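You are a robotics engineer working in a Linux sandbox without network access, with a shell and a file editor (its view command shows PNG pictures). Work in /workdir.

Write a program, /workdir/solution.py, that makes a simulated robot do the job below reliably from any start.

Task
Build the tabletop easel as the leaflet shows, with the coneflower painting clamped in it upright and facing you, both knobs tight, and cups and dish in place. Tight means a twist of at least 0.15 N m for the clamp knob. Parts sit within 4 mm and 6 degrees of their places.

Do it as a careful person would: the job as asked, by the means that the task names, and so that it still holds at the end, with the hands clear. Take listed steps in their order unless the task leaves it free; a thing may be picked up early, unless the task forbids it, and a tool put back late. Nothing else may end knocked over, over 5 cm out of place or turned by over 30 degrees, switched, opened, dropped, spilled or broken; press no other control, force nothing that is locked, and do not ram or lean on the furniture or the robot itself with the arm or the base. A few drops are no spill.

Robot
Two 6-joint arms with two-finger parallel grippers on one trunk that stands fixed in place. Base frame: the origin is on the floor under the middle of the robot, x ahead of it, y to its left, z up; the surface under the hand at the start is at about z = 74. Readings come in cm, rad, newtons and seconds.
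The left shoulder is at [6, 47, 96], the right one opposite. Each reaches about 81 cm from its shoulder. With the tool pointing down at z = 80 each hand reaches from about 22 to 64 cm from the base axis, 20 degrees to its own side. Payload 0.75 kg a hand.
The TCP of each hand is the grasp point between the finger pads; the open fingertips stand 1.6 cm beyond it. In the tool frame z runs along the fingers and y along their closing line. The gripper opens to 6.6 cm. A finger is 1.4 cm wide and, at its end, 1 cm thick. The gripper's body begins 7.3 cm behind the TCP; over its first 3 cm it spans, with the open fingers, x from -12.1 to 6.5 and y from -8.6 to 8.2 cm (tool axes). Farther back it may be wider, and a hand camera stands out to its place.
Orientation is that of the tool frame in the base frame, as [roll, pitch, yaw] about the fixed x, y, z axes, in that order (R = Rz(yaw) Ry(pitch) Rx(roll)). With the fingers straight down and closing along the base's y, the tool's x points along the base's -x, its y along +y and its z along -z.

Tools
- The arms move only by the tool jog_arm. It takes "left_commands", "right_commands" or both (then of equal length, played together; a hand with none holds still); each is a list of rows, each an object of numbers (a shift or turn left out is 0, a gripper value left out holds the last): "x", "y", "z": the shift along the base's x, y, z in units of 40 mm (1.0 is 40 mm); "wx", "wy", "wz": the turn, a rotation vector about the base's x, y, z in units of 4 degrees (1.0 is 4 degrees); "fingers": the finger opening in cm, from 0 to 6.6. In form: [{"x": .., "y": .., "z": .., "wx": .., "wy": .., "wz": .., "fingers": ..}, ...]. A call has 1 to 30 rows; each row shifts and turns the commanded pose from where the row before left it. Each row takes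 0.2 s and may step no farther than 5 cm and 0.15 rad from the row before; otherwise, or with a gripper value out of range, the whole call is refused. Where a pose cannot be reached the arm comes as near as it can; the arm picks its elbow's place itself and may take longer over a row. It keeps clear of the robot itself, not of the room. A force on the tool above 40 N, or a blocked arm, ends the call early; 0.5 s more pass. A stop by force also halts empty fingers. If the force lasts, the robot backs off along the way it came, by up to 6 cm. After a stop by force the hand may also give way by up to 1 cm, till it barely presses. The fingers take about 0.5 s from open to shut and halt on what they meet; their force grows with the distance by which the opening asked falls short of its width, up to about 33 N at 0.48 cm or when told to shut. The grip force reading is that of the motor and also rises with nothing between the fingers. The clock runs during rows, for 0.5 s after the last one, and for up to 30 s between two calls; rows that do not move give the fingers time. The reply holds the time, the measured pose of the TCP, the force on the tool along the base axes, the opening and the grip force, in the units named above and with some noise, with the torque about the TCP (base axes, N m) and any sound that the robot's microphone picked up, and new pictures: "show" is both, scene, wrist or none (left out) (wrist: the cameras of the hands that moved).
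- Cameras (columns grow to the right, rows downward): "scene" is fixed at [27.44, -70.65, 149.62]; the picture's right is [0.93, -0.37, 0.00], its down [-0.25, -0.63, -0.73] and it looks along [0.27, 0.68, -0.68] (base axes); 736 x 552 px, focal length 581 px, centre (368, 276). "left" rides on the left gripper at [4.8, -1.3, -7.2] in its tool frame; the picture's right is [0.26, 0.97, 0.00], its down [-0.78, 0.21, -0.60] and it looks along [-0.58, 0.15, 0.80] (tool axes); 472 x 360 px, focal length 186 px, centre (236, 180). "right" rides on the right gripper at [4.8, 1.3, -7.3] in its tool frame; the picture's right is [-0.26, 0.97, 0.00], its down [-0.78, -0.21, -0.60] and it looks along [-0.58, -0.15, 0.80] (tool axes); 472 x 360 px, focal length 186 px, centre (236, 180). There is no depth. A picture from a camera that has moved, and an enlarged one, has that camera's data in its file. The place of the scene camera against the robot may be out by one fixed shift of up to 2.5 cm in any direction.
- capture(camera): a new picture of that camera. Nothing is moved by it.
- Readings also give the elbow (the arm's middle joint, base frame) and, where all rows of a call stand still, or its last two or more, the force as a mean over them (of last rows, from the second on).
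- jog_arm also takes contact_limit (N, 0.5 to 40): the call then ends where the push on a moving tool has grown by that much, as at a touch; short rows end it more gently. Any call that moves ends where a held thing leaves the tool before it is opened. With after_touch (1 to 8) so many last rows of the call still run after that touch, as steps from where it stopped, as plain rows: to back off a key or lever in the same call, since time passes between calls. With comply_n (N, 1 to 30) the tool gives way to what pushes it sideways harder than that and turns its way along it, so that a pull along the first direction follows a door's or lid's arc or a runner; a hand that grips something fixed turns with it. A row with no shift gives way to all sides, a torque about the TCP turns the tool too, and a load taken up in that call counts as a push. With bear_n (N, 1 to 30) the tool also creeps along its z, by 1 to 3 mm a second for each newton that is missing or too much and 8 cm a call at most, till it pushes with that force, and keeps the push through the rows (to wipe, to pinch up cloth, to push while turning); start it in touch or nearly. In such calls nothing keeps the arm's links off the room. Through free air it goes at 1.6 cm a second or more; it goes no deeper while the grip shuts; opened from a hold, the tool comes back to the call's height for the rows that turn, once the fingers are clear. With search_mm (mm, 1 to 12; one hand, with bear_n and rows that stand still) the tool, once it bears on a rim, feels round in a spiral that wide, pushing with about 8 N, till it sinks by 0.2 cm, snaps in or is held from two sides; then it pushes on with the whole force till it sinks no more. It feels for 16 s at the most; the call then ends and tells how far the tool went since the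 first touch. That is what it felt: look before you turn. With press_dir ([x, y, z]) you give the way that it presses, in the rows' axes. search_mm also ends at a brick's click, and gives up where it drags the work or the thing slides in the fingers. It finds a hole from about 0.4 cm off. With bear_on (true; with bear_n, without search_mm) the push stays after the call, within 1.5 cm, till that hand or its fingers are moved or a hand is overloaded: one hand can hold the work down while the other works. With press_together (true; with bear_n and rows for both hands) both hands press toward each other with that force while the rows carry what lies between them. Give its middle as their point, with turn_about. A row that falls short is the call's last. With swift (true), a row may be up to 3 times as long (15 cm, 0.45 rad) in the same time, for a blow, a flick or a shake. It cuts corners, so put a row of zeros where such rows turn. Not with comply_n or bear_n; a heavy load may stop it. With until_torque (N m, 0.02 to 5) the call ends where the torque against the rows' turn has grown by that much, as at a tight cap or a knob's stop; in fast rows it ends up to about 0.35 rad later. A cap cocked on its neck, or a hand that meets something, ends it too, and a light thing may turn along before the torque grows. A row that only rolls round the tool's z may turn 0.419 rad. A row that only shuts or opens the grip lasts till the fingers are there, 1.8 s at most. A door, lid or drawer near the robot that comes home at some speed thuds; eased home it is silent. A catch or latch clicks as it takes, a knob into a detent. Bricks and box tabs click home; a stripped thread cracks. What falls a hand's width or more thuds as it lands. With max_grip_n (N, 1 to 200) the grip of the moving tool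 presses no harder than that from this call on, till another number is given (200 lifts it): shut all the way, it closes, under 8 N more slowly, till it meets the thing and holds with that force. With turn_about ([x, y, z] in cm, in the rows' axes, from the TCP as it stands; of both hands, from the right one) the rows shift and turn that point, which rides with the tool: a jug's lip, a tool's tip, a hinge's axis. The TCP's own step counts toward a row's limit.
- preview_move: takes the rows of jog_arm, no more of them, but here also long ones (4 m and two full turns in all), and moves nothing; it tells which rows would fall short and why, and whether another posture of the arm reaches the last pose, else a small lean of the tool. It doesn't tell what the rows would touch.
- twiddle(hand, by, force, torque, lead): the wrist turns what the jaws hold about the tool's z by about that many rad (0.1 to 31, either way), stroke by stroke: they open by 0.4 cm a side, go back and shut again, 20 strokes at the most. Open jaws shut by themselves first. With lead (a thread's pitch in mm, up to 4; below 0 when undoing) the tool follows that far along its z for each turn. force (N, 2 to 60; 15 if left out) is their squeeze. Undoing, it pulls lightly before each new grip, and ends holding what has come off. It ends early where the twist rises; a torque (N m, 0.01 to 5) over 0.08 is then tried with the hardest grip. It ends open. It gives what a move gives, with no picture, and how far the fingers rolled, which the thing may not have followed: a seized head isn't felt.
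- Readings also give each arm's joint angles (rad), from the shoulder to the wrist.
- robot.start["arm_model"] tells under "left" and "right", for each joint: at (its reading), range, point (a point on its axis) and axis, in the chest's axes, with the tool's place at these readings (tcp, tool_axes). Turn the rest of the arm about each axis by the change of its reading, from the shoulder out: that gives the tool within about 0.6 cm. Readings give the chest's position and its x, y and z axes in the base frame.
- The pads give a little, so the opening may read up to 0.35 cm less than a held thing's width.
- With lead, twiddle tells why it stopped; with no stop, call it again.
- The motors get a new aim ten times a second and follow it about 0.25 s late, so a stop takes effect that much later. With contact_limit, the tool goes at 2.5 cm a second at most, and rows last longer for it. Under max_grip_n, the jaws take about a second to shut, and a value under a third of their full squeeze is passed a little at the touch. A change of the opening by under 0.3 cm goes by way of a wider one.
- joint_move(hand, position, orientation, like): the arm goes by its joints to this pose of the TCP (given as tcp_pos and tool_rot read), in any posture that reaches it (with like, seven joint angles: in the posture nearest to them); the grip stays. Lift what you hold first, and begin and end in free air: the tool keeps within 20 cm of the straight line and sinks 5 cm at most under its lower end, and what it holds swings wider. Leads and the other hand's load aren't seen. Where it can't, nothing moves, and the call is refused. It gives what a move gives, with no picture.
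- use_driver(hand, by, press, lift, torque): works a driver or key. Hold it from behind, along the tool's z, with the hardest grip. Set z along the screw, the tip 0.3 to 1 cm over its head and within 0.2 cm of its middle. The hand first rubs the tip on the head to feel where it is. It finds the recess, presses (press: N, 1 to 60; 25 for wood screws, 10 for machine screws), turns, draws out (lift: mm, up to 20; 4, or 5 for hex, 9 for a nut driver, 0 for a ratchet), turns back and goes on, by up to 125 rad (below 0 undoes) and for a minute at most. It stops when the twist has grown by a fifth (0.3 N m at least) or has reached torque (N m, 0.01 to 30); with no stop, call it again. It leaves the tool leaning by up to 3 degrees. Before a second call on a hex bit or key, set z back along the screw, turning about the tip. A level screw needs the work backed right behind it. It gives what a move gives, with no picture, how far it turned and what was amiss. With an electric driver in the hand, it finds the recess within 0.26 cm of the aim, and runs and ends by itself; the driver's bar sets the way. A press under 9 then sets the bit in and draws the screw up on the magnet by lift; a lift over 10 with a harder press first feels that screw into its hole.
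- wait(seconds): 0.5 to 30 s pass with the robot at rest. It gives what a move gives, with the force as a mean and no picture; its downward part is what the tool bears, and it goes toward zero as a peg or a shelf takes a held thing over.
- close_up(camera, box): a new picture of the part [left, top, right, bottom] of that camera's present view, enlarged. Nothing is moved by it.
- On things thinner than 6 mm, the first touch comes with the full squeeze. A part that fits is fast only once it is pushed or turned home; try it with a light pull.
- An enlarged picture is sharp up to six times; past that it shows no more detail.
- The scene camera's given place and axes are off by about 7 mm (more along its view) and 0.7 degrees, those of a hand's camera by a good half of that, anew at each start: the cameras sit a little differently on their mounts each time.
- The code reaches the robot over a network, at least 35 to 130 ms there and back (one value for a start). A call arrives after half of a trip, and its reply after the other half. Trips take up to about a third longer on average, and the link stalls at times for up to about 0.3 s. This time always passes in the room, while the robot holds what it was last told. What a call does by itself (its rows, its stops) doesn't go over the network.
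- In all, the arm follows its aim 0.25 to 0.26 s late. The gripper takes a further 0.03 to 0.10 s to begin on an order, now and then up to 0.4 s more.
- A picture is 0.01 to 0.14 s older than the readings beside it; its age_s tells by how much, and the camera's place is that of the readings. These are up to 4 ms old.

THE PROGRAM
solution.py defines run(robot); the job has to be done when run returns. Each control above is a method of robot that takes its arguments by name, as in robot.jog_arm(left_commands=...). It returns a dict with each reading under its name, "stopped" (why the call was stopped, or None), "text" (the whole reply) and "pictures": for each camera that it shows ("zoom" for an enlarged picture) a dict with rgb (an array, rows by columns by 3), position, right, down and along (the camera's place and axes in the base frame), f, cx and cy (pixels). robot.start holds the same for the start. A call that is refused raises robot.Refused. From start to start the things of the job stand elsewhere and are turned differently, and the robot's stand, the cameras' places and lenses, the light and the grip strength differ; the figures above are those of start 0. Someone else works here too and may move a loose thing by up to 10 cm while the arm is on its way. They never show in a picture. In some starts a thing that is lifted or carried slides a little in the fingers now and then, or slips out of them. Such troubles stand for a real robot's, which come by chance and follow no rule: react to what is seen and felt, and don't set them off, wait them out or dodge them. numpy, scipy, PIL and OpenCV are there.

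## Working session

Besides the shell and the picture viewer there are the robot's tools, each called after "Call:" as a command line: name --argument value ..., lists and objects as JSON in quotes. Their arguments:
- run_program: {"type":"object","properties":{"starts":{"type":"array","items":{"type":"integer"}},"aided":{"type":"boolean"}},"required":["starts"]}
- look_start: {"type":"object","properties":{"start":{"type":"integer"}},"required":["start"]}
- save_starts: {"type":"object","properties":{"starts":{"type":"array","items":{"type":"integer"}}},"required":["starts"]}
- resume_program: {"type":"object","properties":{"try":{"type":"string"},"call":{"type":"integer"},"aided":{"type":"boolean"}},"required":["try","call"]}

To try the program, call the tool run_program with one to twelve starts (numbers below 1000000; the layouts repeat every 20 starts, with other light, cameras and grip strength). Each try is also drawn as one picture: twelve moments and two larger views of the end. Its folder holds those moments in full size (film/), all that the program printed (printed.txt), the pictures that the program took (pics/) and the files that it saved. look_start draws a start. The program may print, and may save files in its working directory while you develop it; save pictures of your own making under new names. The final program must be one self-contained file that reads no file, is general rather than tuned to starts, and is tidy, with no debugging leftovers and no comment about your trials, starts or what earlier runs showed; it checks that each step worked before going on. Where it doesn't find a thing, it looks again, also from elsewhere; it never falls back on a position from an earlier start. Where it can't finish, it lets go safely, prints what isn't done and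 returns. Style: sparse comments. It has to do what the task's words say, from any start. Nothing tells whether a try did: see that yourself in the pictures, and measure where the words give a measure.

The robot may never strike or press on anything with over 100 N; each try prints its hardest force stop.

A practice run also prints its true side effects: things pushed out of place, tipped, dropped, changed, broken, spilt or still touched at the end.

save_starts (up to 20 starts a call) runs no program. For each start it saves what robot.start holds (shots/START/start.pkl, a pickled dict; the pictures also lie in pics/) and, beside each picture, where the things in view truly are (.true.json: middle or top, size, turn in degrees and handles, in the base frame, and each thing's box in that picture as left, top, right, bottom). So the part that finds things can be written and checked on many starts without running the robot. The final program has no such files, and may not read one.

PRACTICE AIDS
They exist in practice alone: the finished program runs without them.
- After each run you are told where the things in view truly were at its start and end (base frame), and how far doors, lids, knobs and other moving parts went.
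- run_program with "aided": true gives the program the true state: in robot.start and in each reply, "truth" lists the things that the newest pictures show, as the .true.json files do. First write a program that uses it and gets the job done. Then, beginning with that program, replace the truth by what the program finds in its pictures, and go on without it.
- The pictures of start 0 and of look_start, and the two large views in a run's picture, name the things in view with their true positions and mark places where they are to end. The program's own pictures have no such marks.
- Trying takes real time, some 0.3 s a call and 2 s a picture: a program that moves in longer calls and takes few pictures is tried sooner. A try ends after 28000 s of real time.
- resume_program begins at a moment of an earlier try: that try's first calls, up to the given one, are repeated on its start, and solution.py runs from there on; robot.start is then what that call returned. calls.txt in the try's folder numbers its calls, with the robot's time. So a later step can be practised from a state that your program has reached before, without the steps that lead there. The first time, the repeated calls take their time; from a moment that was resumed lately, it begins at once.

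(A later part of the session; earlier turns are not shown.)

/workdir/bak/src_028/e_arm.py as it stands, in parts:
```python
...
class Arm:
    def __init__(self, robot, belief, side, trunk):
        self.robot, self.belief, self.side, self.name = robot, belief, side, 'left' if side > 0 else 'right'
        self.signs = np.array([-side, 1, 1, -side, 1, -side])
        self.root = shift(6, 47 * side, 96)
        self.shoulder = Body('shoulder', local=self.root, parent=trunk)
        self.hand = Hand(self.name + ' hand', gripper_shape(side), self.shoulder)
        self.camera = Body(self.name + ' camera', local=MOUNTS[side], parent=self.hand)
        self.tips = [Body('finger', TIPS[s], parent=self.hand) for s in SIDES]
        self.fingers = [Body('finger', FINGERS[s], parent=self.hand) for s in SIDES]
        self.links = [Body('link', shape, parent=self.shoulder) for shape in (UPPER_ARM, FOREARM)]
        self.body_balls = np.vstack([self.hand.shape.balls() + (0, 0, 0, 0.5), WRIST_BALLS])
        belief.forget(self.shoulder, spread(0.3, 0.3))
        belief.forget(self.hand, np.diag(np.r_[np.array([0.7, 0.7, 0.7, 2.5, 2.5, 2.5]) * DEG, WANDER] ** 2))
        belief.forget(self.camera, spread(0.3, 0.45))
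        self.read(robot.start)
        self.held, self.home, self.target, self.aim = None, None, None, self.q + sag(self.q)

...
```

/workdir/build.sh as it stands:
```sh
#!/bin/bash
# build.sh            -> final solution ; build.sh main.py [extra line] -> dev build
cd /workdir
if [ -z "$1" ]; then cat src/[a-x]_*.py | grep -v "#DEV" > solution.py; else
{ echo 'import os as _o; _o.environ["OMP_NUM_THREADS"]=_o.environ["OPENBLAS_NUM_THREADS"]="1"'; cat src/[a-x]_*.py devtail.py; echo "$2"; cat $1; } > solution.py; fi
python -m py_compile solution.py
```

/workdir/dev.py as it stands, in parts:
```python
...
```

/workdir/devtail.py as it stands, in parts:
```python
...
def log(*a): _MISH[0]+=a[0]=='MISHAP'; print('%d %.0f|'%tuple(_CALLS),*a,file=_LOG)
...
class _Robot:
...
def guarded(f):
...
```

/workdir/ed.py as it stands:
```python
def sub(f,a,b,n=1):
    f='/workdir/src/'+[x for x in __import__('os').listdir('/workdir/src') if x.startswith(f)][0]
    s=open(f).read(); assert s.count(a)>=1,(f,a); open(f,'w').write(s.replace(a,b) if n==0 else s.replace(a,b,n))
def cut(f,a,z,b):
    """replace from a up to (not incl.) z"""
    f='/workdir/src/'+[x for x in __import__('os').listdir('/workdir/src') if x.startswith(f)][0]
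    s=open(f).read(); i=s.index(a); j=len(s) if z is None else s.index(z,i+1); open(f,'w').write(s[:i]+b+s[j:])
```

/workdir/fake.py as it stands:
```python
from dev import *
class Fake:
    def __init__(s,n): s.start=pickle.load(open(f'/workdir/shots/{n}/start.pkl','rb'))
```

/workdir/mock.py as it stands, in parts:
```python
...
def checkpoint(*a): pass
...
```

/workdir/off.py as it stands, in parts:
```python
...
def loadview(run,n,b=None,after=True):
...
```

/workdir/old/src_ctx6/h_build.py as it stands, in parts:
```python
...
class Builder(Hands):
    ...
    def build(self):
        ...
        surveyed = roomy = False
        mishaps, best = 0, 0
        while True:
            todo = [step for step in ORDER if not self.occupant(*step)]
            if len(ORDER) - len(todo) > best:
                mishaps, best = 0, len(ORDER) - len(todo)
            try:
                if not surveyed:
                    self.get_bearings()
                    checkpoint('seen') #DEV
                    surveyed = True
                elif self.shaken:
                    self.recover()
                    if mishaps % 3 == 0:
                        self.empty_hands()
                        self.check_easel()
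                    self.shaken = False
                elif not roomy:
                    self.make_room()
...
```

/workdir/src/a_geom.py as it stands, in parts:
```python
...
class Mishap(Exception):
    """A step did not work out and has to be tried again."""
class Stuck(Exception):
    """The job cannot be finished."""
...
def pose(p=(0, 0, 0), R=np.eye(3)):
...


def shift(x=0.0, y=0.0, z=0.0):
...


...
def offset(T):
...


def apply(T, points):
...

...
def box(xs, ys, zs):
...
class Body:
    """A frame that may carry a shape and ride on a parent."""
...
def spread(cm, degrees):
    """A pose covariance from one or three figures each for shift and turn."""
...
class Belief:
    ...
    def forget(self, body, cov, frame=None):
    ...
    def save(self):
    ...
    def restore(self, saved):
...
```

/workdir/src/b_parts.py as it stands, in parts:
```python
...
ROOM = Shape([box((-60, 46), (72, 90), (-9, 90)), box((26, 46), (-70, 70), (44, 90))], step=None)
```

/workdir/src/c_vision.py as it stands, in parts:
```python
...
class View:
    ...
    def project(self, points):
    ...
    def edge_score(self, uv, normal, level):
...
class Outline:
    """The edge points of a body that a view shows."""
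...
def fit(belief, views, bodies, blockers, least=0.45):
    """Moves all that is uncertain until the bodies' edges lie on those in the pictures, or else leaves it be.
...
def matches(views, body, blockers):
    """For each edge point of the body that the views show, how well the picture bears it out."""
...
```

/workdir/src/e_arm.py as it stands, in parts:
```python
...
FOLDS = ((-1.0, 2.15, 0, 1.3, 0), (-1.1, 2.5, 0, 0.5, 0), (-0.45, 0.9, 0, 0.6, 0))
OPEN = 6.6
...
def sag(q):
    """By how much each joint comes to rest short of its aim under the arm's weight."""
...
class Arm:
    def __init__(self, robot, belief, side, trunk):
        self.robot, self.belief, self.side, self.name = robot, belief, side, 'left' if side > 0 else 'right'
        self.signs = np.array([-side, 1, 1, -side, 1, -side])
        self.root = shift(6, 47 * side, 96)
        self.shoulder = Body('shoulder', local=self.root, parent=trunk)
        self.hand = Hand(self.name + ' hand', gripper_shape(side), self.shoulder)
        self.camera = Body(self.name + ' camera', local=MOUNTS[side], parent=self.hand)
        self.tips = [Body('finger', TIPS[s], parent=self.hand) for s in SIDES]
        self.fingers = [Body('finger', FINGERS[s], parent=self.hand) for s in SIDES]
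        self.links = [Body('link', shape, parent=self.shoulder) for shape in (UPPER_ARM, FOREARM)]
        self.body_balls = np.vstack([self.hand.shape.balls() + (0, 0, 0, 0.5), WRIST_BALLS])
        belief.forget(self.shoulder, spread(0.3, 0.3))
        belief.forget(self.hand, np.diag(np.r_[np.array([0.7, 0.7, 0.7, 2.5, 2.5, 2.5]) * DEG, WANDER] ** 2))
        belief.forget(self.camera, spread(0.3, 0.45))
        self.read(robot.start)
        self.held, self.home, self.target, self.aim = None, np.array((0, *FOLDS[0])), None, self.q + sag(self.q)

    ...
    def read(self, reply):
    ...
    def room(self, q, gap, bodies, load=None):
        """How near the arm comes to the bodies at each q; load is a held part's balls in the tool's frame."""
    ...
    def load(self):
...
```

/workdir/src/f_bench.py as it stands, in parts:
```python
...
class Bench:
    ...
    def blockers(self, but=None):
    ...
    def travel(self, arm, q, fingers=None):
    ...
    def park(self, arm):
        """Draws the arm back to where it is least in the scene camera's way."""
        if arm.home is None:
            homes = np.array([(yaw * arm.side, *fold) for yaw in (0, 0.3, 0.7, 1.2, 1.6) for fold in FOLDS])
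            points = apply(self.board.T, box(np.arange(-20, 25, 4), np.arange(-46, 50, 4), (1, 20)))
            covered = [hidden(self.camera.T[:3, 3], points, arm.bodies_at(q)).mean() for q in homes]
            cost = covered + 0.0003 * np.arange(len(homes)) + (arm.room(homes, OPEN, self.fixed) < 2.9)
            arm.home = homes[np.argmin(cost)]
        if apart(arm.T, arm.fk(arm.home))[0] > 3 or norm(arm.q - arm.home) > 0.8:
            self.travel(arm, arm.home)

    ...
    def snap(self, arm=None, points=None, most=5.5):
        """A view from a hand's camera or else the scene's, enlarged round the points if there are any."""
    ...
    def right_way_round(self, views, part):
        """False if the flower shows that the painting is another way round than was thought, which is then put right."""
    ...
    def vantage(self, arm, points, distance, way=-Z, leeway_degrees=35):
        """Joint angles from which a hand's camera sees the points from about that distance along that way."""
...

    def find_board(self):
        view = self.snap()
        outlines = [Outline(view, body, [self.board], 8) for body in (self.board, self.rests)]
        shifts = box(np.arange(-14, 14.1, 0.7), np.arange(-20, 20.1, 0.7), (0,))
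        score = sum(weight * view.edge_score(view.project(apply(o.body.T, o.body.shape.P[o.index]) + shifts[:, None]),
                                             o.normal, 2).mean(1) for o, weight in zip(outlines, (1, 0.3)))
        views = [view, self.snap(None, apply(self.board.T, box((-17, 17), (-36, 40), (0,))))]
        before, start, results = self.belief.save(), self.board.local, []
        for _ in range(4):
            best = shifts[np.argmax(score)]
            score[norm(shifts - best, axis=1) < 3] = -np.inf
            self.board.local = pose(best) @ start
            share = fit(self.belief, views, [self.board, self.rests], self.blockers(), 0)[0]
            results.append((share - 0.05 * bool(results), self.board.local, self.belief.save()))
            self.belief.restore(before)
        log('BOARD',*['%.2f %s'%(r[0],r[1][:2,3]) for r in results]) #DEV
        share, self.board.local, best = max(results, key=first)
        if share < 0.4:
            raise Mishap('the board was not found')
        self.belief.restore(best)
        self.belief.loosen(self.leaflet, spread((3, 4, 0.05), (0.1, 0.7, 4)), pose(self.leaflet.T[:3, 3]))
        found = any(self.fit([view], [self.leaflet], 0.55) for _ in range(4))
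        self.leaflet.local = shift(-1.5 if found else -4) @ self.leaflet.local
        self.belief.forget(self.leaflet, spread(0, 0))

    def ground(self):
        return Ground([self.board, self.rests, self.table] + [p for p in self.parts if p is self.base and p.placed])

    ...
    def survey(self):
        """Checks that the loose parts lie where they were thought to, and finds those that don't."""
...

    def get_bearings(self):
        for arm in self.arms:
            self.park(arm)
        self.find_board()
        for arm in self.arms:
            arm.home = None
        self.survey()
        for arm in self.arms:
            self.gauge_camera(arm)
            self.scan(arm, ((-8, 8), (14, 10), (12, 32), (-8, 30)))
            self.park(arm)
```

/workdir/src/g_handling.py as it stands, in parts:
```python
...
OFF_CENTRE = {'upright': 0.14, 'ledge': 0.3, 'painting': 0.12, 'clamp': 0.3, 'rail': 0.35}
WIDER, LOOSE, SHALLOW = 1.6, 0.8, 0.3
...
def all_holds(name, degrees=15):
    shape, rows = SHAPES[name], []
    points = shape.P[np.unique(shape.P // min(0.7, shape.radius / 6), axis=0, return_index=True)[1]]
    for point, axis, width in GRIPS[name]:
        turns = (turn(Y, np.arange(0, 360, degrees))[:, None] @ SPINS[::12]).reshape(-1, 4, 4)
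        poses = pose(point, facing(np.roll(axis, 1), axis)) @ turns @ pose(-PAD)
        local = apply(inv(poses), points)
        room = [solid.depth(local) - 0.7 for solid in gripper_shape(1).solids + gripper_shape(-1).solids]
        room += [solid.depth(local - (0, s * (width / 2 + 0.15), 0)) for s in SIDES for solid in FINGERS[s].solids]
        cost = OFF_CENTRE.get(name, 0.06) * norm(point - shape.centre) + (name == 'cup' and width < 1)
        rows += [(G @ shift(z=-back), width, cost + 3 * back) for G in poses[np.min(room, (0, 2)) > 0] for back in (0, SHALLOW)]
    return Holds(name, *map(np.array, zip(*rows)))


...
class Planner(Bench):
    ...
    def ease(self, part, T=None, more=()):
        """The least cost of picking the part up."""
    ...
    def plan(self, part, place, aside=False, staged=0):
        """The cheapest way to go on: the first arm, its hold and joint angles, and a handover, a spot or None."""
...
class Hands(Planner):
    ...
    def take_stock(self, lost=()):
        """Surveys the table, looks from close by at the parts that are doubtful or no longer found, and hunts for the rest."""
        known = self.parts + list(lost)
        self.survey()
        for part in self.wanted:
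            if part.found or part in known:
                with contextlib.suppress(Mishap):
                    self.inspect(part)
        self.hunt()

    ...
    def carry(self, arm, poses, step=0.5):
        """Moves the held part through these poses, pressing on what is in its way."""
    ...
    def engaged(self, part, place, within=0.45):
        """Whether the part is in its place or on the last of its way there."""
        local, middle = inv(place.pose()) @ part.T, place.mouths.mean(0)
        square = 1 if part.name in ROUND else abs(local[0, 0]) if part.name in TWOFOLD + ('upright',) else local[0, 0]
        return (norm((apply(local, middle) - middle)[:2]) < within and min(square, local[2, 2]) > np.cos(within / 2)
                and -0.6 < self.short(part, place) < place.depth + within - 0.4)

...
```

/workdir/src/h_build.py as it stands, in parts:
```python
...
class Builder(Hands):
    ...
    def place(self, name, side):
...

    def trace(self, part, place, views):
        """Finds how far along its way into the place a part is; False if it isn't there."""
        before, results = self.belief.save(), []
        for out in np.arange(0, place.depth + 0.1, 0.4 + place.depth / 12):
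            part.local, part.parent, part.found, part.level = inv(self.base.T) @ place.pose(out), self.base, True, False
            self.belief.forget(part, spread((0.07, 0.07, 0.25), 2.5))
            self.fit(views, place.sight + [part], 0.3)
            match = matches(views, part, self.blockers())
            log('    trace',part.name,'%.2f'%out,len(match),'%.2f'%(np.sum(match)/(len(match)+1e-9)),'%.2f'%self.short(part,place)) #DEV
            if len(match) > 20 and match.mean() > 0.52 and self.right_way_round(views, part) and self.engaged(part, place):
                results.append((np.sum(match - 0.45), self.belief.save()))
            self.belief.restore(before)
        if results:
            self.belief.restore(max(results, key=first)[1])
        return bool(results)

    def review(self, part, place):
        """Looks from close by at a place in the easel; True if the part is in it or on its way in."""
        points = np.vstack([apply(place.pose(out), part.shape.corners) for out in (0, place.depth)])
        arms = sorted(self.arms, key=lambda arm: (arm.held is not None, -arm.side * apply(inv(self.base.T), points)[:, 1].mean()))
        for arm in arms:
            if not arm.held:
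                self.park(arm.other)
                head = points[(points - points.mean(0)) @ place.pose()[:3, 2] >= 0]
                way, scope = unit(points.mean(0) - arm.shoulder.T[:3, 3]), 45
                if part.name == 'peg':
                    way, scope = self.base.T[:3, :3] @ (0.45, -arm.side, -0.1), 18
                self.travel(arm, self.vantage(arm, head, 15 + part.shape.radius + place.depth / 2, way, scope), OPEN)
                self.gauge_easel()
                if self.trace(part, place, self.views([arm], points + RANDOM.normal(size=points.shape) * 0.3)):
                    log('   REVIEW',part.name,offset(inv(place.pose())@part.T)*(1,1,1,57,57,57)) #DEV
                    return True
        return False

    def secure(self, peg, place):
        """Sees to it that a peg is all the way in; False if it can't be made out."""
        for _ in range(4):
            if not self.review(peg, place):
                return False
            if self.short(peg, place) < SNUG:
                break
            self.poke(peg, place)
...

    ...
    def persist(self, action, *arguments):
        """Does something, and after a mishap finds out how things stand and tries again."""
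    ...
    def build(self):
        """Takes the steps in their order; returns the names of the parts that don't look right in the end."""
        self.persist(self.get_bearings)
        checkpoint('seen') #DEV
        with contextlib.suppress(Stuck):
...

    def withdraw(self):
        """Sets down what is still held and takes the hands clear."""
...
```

```bash
cd /workdir; ls shots | tr '\n' ' '; cat off.py | head -40; cat > t46.py <<'E'
import glob,json,numpy as np
for d in sorted(glob.glob('runs/03[134]_*')):
    import pickle,os
    f=sorted(glob.glob(d+'/pics/*scene*.json'))
    if f:
        j=json.load(open(f[0])); print(d,j.get('position'),j.get('f'))
E
python t46.py | head -40; ls runs/034_start1027 runs/033_start1011; grep -h "BOARD" runs/03[134]_*/log.txt | cut -c1-60 | head -40
```

```text
0 1 10 11 12 13 14 15 16 17 18 19 2 200 201 202 203 204 205 206 207 208 209 210 211 212 213 214 215 216 217 218 220 221 222 223 224 225 226 227 228 229 230 231 232 233 234 235 236 237 238 239 3 38 4 5 6 7 8 9 exec(open("dev.py").read()); exec(open("fake.py").read().split("\n",1)[1])
OFFLINE=True
exec(open('/workdir/devtail.py').read())
def loadview(run,n,b=None,after=True):
    d=pickle.load(open(f'{run}/d/{n}.pkl','rb'))
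    if b is None: b=Bench(Fake(int(run.split('start')[-1])%20))
    st=d['state']
    if after and os.path.exists(f'{run}/d/{n}.after'):
        a=pickle.load(open(f'{run}/d/{n}.after','rb'))
        a['P']=st['P']; st=a
    _load(b,st)
    p=dict(d['meta'],rgb=cv2.imread(f'{run}/d/{n}.png')[...,::-1].copy())
    arm={'left':b.arms[0],'right':b.arms[1]}.get(d['cam'])
    v=View(p,arm.camera if arm else b.camera,arm.fingers+arm.other.bodies if arm else b.arms[0].bodies+b.arms[1].bodies)
    v.cam=d['cam']; v.truth=d['truth']
    return b,v
def calls(run): return sorted(int(f.split('/')[-1][:-4]) for f in glob.glob(run+'/d/*.pkl'))
TN={'easel base':'base','easel upright':'upright','easel ledge':'ledge','stop peg':'peg','water cup':'cup','coneflower painting':'painting','top clamp':'clamp','head rail':'rail','porcelain dish':'dish','clamp knob':'knob','tabletop easel leaflet':'leaflet'}
runs/034_start1013 [19.41, -87.05, 183.86] 722.6
runs/034_start1016 [-34.39, -98.06, 208.3] 758.3
runs/034_start1020 [-6.06, -64.23, 188.99] 758.3
runs/034_start1022 [17.39, -62.16, 148.43] 574.3
runs/034_start1023 [19.64, -43.9, 166.56] 538.1
runs/034_start1024 [11.39, -59.78, 152.19] 587.6
runs/034_start1025 [-24.36, -90.88, 216.31] 758.3
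runs/034_start1027 [-17.82, -56.64, 114.42] 758.3
runs/034_start1039 [-11.93, -64.81, 169.41] 662.3
runs/034_start1046 [-4.91, 0.86, 215.81] 758.3
runs/033_start1011:
calls.txt
ck_in_clamp4.pkl
ck_in_cup8.pkl
ck_in_cup9.pkl
ck_in_dish7.pkl
ck_in_knob10.pkl
ck_in_knob11.pkl
ck_in_ledge5.pkl
ck_in_painting3.pkl
ck_in_peg12.pkl
ck_in_peg13.pkl
ck_in_rail6.pkl
ck_in_upright1.pkl
ck_in_upright2.pkl
ck_seen.pkl
film
film.png
log.txt
moves.txt
printed.txt
solution.py

runs/034_start1027:
calls.txt
d
film
film.png
log.txt
moves.txt
pics
printed.txt
solution.py
4 9| BOARD 0.62 [51.2 -5.3] 0.57 [47.7 -5.3] 0.57 [49.8 -2.5
4 8| BOARD 0.73 [49.8 -6. ] 0.67 [45.6 -6. ] 0.67 [33. -6.] 
4 8| BOARD 0.63 [51.2 -4.6] 0.54 [51.9  4.5] 0.35 [51.9 19.9
4 8| BOARD 0.66 [46.3 -0.4] 0.60 [46.3  3.1] 0.60 [45.6  7.3
4 8| BOARD 0.66 [46.3 -1.1] 0.62 [46.3  7.3] 0.63 [46.3  2.4
4 8| BOARD 0.64 [47.   4.5] 0.58 [47.  8.] 0.57 [47.  1.] 0.
4 8| BOARD 0.60 [49.8 10.8] 0.55 [46.3 10.1] 0.54 [49.8 14.3
4 8| BOARD 0.61 [46.3  8.7] 0.56 [46.3  3.1] 0.46 [46.3 12.2
4 8| BOARD 0.72 [45.6 -2.5] 0.67 [45.6  1. ] 0.67 [45.6  4.5
4 8| BOARD 0.64 [45.6  8. ] 0.58 [46.3  3.1] 0.51 [46.3 -0.4
4 8| BOARD 0.61 [45.6  0.3] 0.54 [46.3  3.8] 0.33 [45.6 12.2
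4 8| BOARD 0.57 [47.7 -1.8] 0.53 [44.2 -1.8] 0.51 [47.7  1.7
4 8| BOARD 0.63 [47.  -0.4] 0.59 [43.5 -0.4] 0.58 [47.   3.1
4 8| BOARD 0.70 [45.6  0.3] 0.67 [41.4 -0.4] 0.66 [44.2 -2.5
4 8| BOARD 0.62 [48.4 -3.9] 0.54 [44.9 -3.9] 0.57 [47.  -6.7
4 8| BOARD 0.70 [44.2  3.8] 0.64 [44.2  7.3] 0.64 [44.9 -1.8
4 8| BOARD 0.81 [47.7 11.5] 0.77 [43.5 11.5] 0.76 [47.7  8. 
4 8| BOARD 0.71 [47.   9.4] 0.64 [47.  12.9] 0.66 [47.   5.9
4 7| BOARD 0.72 [51.9 -6.7] 0.67 [48.4 -7.4] 0.67 [51.9  3.8
4 8| BOARD 0.61 [46.3  9.4] 0.51 [42.1  8.7] 0.54 [44.9  6.6
4 8| BOARD 0.62 [50.5 -7.4] 0.56 [46.3 -7.4] 0.56 [50.5 -3.9
4 8| BOARD 0.59 [44.2  1. ] 0.54 [41.4 -0.4] 0.54 [47.   2.4
4 8| BOARD 0.66 [52.6 -6. ] 0.61 [49.1 -6. ] 0.33 [49.1  8.7
4 8| BOARD 0.61 [51.2 -6.7] 0.57 [51.2 -3.2] 0.56 [47.7 -6.7
4 9| BOARD 0.66 [46.3 -1.8] 0.40 [46.3  8.7] 0.60 [42.8 -1.8
4 8| BOARD 0.60 [44.9 -1.1] 0.55 [40.7 -1.1] 0.56 [44.9  2.4
4 8| BOARD 0.62 [44.9  2.4] 0.59 [42.1  1. ] 0.58 [46.3 -0.4
4 8| BOARD 0.00 [ 33. -20.] -0.05 [ 33.  -16.5] -0.05 [ 33. 
31 152| BOARD 0.00 [ 19. -40.] -0.05 [ 19.  -36.5] -0.05 [ 1
57 240| BOARD 0.00 [  5. -60.] -0.05 [  5.  -56.5] -0.05 [  
92 318| BOARD 0.00 [ -9. -80.] -0.05 [ -9.  -76.5] -0.05 [ -
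125 405| BOARD 0.00 [ -23. -100.] -0.05 [-23.  -96.5] -0.05 
129 406| BOARD 0.00 [ -37. -120.] -0.05 [ -37.  -116.5] -0.0
133 438| BOARD 0.00 [ -51. -140.] -0.05 [ -51.  -136.5] -0.0
137 455| BOARD 0.00 [ -65. -160.] -0.05 [ -65.  -156.5] -0.0
141 471| BOARD 0.00 [ -79. -180.] -0.05 [ -79.  -176.5] -0.0
145 487| BOARD 0.00 [ -93. -200.] -0.05 [ -93.  -196.5] -0.0
4 7| BOARD 0.73 [46.3 11.5] 0.66 [46.3 15. ] 0.64 [46.3 18.5
4 8| BOARD 0.64 [47.   9.4] 0.59 [42.8  9.4] 0.61 [47.  12.9
```

```bash
cd /workdir; cat > t22.py <<'E'
exec(open('ed.py').read())
sub('e',"self.held, self.home, self.target, self.aim = None, np.array((0, *FOLDS[0])), None, self.q + sag(self.q)",
 "self.held, self.home, self.target, self.aim = None, None, None, self.q + sag(self.q)")
sub('f',"""            cost = covered + 0.0003 * np.arange(len(homes)) + (arm.room(homes, OPEN, self.fixed) < 2.9)
""","""            wall = Body('wall', ROOM, shift(y=-10), self.board)
            cost = covered + 0.0003 * np.arange(len(homes)) + (arm.room(homes, OPEN, self.fixed + [wall]) < 2.9)
""")
cut('f',"    def find_board(self):","        views = [view, self.snap(None, apply(self.board.T, box((-17",
'''    def find_board(self, arm):
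        """Looks for the board and the leaflet with a hand's camera or else the scene's; False if the board can't be made out."""
        view = self.snap(arm)
        outlines = [Outline(view, body, [self.board], 8) for body in (self.board, self.rests)]
        shifts = box(np.arange(-14, 14.1, 0.7), np.arange(-20, 20.1, 0.7), (0,))
        if min(len(o.index) for o in outlines) < 10:
            return False
        score = sum(weight * view.edge_score(view.project(apply(o.body.T, o.body.shape.P[o.index]) + shifts[:, None]),
                                             o.normal, 2).mean(1) for o, weight in zip(outlines, (1, 0.3)))
''')
sub('f',"views = [view, self.snap(None, apply(self.board.T, box((-17","views = [view, self.snap(arm, apply(self.board.T, box((-17")
sub('f',"""        share, self.board.local, best = max(results, key=first)
        if share < 0.4:
            raise Mishap('the board was not found')
        self.belief.restore(best)
""","""        share, local, best = max(results, key=first)
        self.board.local = start if share < 0.45 else local
        if share < 0.45:
            return False
        self.belief.restore(best)
""")
sub('f',"""        self.belief.forget(self.leaflet, spread(0, 0))

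    def ground""","""        self.belief.forget(self.leaflet, spread(0, 0))
        return True

    def ground""")
cut('f',"    def get_bearings(self):","        self.survey()\n        for arm in self.arms:\n            self.gauge_camera",
'''    def get_bearings(self):
        for eye in [None, *self.arms] * 3:
            with contextlib.suppress(Mishap):
                for arm in self.arms:
                    self.park(arm)
                if eye:
                    self.travel(eye, self.vantage(eye, apply(self.board.T, (-3, 12 * eye.side, 0)), 42), OPEN)
                if self.find_board(eye):
                    return
        raise Stuck('the board was not found')

    def find_parts(self):
        for arm in self.arms:
            arm.home = None
''')
sub('h',"        self.persist(self.get_bearings)\n","        self.get_bearings()\n        self.persist(self.find_parts)\n")
sub('g',"""        cost = OFF_CENTRE.get(name, 0.06) * norm(point - shape.centre) + (name == 'cup' and width < 1)
        rows += [(G @ shift(z=-back), width, cost + 3 * back) for G in poses[np.min(room, (0, 2)) > 0] for back in (0, SHALLOW)]
""","""        cost = OFF_CENTRE.get(name, 0.06) * norm(point - shape.centre) + (name == 'cup' and width < 1)
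        rows += [(G @ shift(z=-back), width, cost + (1 if name == 'painting' else 3) * back)
                 for G in poses[np.min(room, (0, 2)) > 0] for back in (0, SHALLOW)]
""")
sub('g',"""        return (norm((apply(local, middle) - middle)[:2]) < within and min(square, local[2, 2]) > np.cos(within / 2)
""","""        aside = (apply(local, middle) - middle)[:2] * (1, 1.3 if part.name == 'painting' else 1)
        return (norm(aside) < within and min(square, local[2, 2]) > np.cos(within / 2)
""")
cut('h',"    def trace(self, part, place, views):","        if results:\n            self.belief.restore(max(results, key=first)[1])",
'''    def trace(self, part, place, views):
        """Finds a part where it was thought to be, on its way into the place or along its groove; False if it isn't there."""
        before, results, sliding = self.belief.save(), [], part.name == 'painting'
        poses = [part.T, *place.pose(np.arange(0, place.depth + 0.1, 0.4 + place.depth / 12))]
        poses += list(place.pose() @ shift(y=np.arange(-2.8, 3, 0.8))) * sliding
        for T in poses:
            part.local, part.parent, part.found, part.level = inv(self.base.T) @ T, self.base, True, False
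            self.belief.forget(part, spread((0.07, 0.25 if sliding else 0.07, 0.25), 2.5))
            self.fit(views, place.sight + [part], 0.3)
            match = matches(views, part, self.blockers())
            log('    trace',part.name,(inv(place.pose())@T)[:3,3],len(match),'%.2f'%(np.sum(match)/(len(match)+1e-9)),(inv(place.pose())@part.T)[:3,3]) #DEV
            if len(match) > 20 and match.mean() > (0.52 if self.engaged(part, place) else 0.62) and self.right_way_round(views, part):
                results.append((np.sum(match - 0.45), self.belief.save()))
            self.belief.restore(before)
''')
sub('h','"""Looks from close by at a place in the easel; True if the part is in it or on its way in."""','"""Looks from close by at a place in the easel; True if the part is found in it or near it."""')
sub('h',"""            if not self.review(peg, place):
                return False""","""            if not (self.review(peg, place) and self.engaged(peg, place)):
                return False""")
E
python t22.py; diff -r bak/src_034 src | head -150; grep -n "def save" -A14 src/a_geom.py; cat exp12.py; grep -n "get_bearings" *.py | grep -v "^solution\|^dev.py" | cut -c1-120
```

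```text
diff -r bak/src_034/e_arm.py src/e_arm.py
111c111
<         self.held, self.home, self.target, self.aim = None, np.array((0, *FOLDS[0])), None, self.q + sag(self.q)
---
>         self.held, self.home, self.target, self.aim = None, None, None, self.q + sag(self.q)
diff -r bak/src_034/f_bench.py src/f_bench.py
72c72,73
<             cost = covered + 0.0003 * np.arange(len(homes)) + (arm.room(homes, OPEN, self.fixed) < 2.9)
---
>             wall = Body('wall', ROOM, shift(y=-10), self.board)
>             cost = covered + 0.0003 * np.arange(len(homes)) + (arm.room(homes, OPEN, self.fixed + [wall]) < 2.9)
178,179c179,181
<     def find_board(self):
<         view = self.snap()
---
>     def find_board(self, arm):
>         """Looks for the board and the leaflet with a hand's camera or else the scene's; False if the board can't be made out."""
>         view = self.snap(arm)
181a184,185
>         if min(len(o.index) for o in outlines) < 10:
>             return False
184c188
<         views = [view, self.snap(None, apply(self.board.T, box((-17, 17), (-36, 40), (0,))))]
---
>         views = [view, self.snap(arm, apply(self.board.T, box((-17, 17), (-36, 40), (0,))))]
194,196c198,201
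<         share, self.board.local, best = max(results, key=first)
<         if share < 0.4:
<             raise Mishap('the board was not found')
---
>         share, local, best = max(results, key=first)
>         self.board.local = start if share < 0.45 else local
>         if share < 0.45:
>             return False
201a207
>         return True
306,308c312,322
<         for arm in self.arms:
<             self.park(arm)
<         self.find_board()
---
>         for eye in [None, *self.arms] * 3:
>             with contextlib.suppress(Mishap):
>                 for arm in self.arms:
>                     self.park(arm)
>                 if eye:
>                     self.travel(eye, self.vantage(eye, apply(self.board.T, (-3, 12 * eye.side, 0)), 42), OPEN)
>                 if self.find_board(eye):
>                     return
>         raise Stuck('the board was not found')
> 
>     def find_parts(self):
diff -r bak/src_034/g_handling.py src/g_handling.py
80c80,81
<         rows += [(G @ shift(z=-back), width, cost + 3 * back) for G in poses[np.min(room, (0, 2)) > 0] for back in (0, SHALLOW)]
---
>         rows += [(G @ shift(z=-back), width, cost + (1 if name == 'painting' else 3) * back)
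>                  for G in poses[np.min(room, (0, 2)) > 0] for back in (0, SHALLOW)]
846c847,848
<         return (norm((apply(local, middle) - middle)[:2]) < within and min(square, local[2, 2]) > np.cos(within / 2)
---
>         aside = (apply(local, middle) - middle)[:2] * (1, 1.3 if part.name == 'painting' else 1)
>         return (norm(aside) < within and min(square, local[2, 2]) > np.cos(within / 2)
diff -r bak/src_034/h_build.py src/h_build.py
200,204c200,206
<         """Finds how far along its way into the place a part is; False if it isn't there."""
<         before, results = self.belief.save(), []
<         for out in np.arange(0, place.depth + 0.1, 0.4 + place.depth / 12):
<             part.local, part.parent, part.found, part.level = inv(self.base.T) @ place.pose(out), self.base, True, False
<             self.belief.forget(part, spread((0.07, 0.07, 0.25), 2.5))
---
>         """Finds a part where it was thought to be, on its way into the place or along its groove; False if it isn't there."""
>         before, results, sliding = self.belief.save(), [], part.name == 'painting'
>         poses = [part.T, *place.pose(np.arange(0, place.depth + 0.1, 0.4 + place.depth / 12))]
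>         poses += list(place.pose() @ shift(y=np.arange(-2.8, 3, 0.8))) * sliding
>         for T in poses:
>             part.local, part.parent, part.found, part.level = inv(self.base.T) @ T, self.base, True, False
>             self.belief.forget(part, spread((0.07, 0.25 if sliding else 0.07, 0.25), 2.5))
207,208c209,210
<             log('    trace',part.name,'%.2f'%out,len(match),'%.2f'%(np.sum(match)/(len(match)+1e-9)),'%.2f'%self.short(part,place)) #DEV
<             if len(match) > 20 and match.mean() > 0.52 and self.right_way_round(views, part) and self.engaged(part, place):
---
>             log('    trace',part.name,(inv(place.pose())@T)[:3,3],len(match),'%.2f'%(np.sum(match)/(len(match)+1e-9)),(inv(place.pose())@part.T)[:3,3]) #DEV
>             if len(match) > 20 and match.mean() > (0.52 if self.engaged(part, place) else 0.62) and self.right_way_round(views, part):
216c218
<         """Looks from close by at a place in the easel; True if the part is in it or on its way in."""
---
>         """Looks from close by at a place in the easel; True if the part is found in it or near it."""
236c238
<             if not self.review(peg, place):
---
>             if not (self.review(peg, place) and self.engaged(peg, place)):
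459c461,462
<         self.persist(self.get_bearings)
---
>         self.get_bearings()
>         self.persist(self.find_parts)
354:    def save(self):
355-        return self.P.copy(), [(body, dict(vars(body))) for body in self.slots]
356-
357-    def restore(self, saved):
358-        self.P = saved[0].copy()
359-        for body, state in saved[1]:
360-            vars(body).update(state)

def trial(robot):
    n=int(_os.getcwd().split('start')[-1]); b=Builder(robot); b.persist(b.get_bearings); checkpoint('seen')
    if n<1000:
        b.persist(b.site_base)
        sh=np.array([a.shoulder.T[:3,3] for a in b.arms])
        p=max([p for p in b.parts[3:] if p.name!='painting'],key=lambda p:norm((sh-p.centre)[:,:2],axis=1).min())
        log('FORCED',p.name,apply(inv(b.board.T),p.centre),p.T[2,:3])
        try: b.rake(p)
        except Mishap as e: log('MISHAP',e); b.recover()
    with contextlib.suppress(Stuck): b.persist(b.make_room)
    for _ in range(2): b.persist(b.next_step)
    print('done'); b.withdraw()
def run(robot): guarded(lambda:trial(_Robot(robot)))
exp1.py:3:    guarded(b.get_bearings); checkpoint('seen')
exp10.py:3:    b=Builder(robot); b.persist(b.get_bearings); checkpoint('seen'); p=b.kit[3]; pl=b.place('painting',0)
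exp12.py:3:    n=int(_os.getcwd().split('start')[-1]); b=Builder(robot); b.persist(b.get_bearings); checkpoint('seen')
exp5.py:16:    b.get_bearings(); checkpoint('seen'); b.base.placed=True
exp7.py:7:    b=Builder(robot); b.persist(b.get_bearings); checkpoint('seen'); p=b.kit[3]; pl=b.place('painting',0)
exp8.py:8:    b=Builder(robot); b.persist(b.get_bearings); checkpoint('seen'); p=b.kit[3]; pl=b.place('painting',0)
exp9.py:2:    b=Builder(robot); b.persist(b.get_bearings); checkpoint('seen'); p=b.kit[3]; pl=b.place('painting',0)
mock.py:57:    b.get_bearings=lambda:None
t22.py:36:cut('f',"    def get_bearings(self):","        self.survey()\n        for arm in self.arms:\n            self.
t22.py:37:'''    def get_bearings(self):
t22.py:52:sub('h',"        self.persist(self.get_bearings)\n","        self.get_bearings()\n        self.persist(self.fi
```

```bash
cd /workdir; cat > exp13.py <<'E'

def trial(robot):
    n=int(_os.getcwd().split('start')[-1]); b=Builder(robot)
    fb=b.find_board
    if n in (1029,1031): b.find_board=lambda arm: fb(arm) if arm is b.arms[n==1031] else False
    rel=b.release; done=[]
    def release(arm,part,place):
        if part.name=='painting' and not done and n!=1039:
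            done.append(1); side=np.sign((inv(place.pose())@arm.T)[1,3]) or 1
            b.carry(arm,place.pose(0.25)@shift(y=side*np.array((0.3,0.9 if n%2 else 1.6)))); b.carry(arm,place.pose(-0.1)@shift(y=side*(0.9 if n%2 else 1.6))); log('FORCED off',side)
        rel(arm,part,place)
    b.release=release
    b.get_bearings(); b.persist(b.find_parts); checkpoint('seen')
    with contextlib.suppress(Stuck): b.persist(b.make_room)
    for _ in range(6): b.persist(b.next_step)
    print('done'); b.withdraw()
def run(robot): guarded(lambda:trial(_Robot(robot)))
E
sed -i 's/b.get_bearings=lambda:None/b.get_bearings=b.find_parts=lambda:None/' mock.py; sed -n 50,62p mock.py | cut -c1-200; ./build.sh exp13.py "LIMIT_=1400; MISH_=12; WALL_=2150"; cat t44.py | head -20; cat dev.py | head -5 | cut -c1-200
```

```text
        s=min(b.short(knob,b.place('knob',sd)) for sd in SIDES)
        if gripping and s>0: knob.local=knob.local@shift(z=-min(s+1e-3,.034))
        return .6 if gripping and s<=0 else .2
    b.stroke=stroke
    pk=b.poke
    def poke(peg,place): pk(peg,place); peg.local=inv(b.base.T)@place.pose()
    b.poke=poke
    b.get_bearings=b.find_parts=lambda:None
    return b
if __name__=='__main__':
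    for run in sys.argv[1:]:
        b=mock(run); t=time.time(); print(b.build()); 
        for peg in b.placed('peg'): b.poke(peg,b.place('peg',peg.side))
exec(open("off.py").read())
log=lambda *a: None
for s in (1010,1011,1012,1014,1015,1017,1018,1021,1019):
    run='runs/033_start%d'%s
    L=[l for l in open(run+'/log.txt') if '|   fit' in l and 'painting 0' in l and 'REJECT' not in l]
    sets=sorted(set(tuple(int(x) for x in l.split('[')[1].split(']')[0].split(',')) for l in L))
    b=None; out=[]
    for ns in sets:
        vs=[]
        for n in ns:
            b,v=loadview(run,n,b); vs.append(v)
        p=b.kit[3]
        if p.found: out.append('%d:%s'%(ns[0],'/'.join(str(sum(misfit(v,p.T@T,b.blockers(p)) for v in vs)) for T in WAYS_ROUND[:3])))
    print(s,' '.join(out))
import os
os.environ["OMP_NUM_THREADS"]=os.environ["OPENBLAS_NUM_THREADS"]="1"
import pickle,json,sys,os,glob,time
for f in sorted(glob.glob('/workdir/src/[a-x]_*.py')): exec(compile(open(f).read(),f,'exec'))
from mont import mont
```

```bash
cd /workdir; cat > t47.py <<'E'
exec(open('off.py').read())
run='runs/034_start1039'
b=Builder(Fake(19))
_,v=loadview(run,704,b,after=False); _,v2=loadview(run,705,b,after=False)
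p=[p for p in b.kit if p.name=='painting'][0]
pl=b.place('painting',0)
print(v.cam,v2.cam,offset(inv(pl.pose())@p.T))
import builtins
def log(*a):
    if 'trace' in str(a[0]): print(*a)
print(b.trace(p,pl,[v,v2]),offset(inv(pl.pose())@p.T),b.engaged(p,pl))
b.base.placed=True
print(b.ease(p)); print(b.plan(p,pl))
E
timeout 200 python t47.py 2>&1 | tail -30 | cut -c1-220
```

```text
right scene [ 0.03 -0.82  0.04 -0.    0.09  0.01]
    trace painting [ 0.02 -0.83  0.04] 699 0.81 [ 0.01 -0.94  0.06]
    trace painting [-0.01 -0.    0.  ] 700 0.81 [ 0.03 -0.92  0.05]
    trace painting [-0.01 -0.01  0.46] 700 0.81 [ 0.02 -0.93  0.06]
    trace painting [-0.01 -2.81  0.  ] 694 0.26 [ 0.01 -2.78  0.06]
    trace painting [-0.01 -2.01  0.  ] 699 0.81 [-0.01 -0.97  0.07]
    trace painting [-0.01 -1.21  0.  ] 701 0.81 [ 0.   -0.95  0.06]
    trace painting [-0.01 -0.41  0.  ] 701 0.81 [ 0.01 -0.94  0.06]
    trace painting [-0.01  0.39  0.  ] 700 0.80 [ 0.05 -0.9   0.04]
    trace painting [-0.    1.19  0.  ] 711 0.27 [-0.01  1.1   0.04]
    trace painting [-0.01  1.99  0.  ] 694 0.22 [0.01 2.2  0.08]
    trace painting [-0.01  2.79  0.01] 667 0.33 [-0.    2.36  0.08]
True [ 0.   -0.95  0.06  0.    0.09  0.02] False
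1.8980958611738283
(<__main__.Arm object at 0x7f56813a41a0>, array([[ 0.  ,  1.  ,  0.  ,  0.  ],
       [ 0.87,  0.  , -0.5 , -1.  ],
       [-0.5 ,  0.  , -0.87, 11.07],
       [ 0.  ,  0.  ,  0.  ,  1.  ]]), np.float64(0.4), array([-0.56,  0.57,  0.94, -0.47,  1.44,  0.84]), None)
```

```bash
cd /workdir; sed -i 's/shift(y=np.arange(-2.8, 3, 0.8))) \* sliding/shift(y=np.array((-2.8, -1.4, 1.4, 2.8)))) * sliding/' src/h_build.py; ./build.sh exp13.py "LIMIT_=1400; MISH_=12; WALL_=2100"; cp -r src bak/src_035
```

```text
(no output)
```

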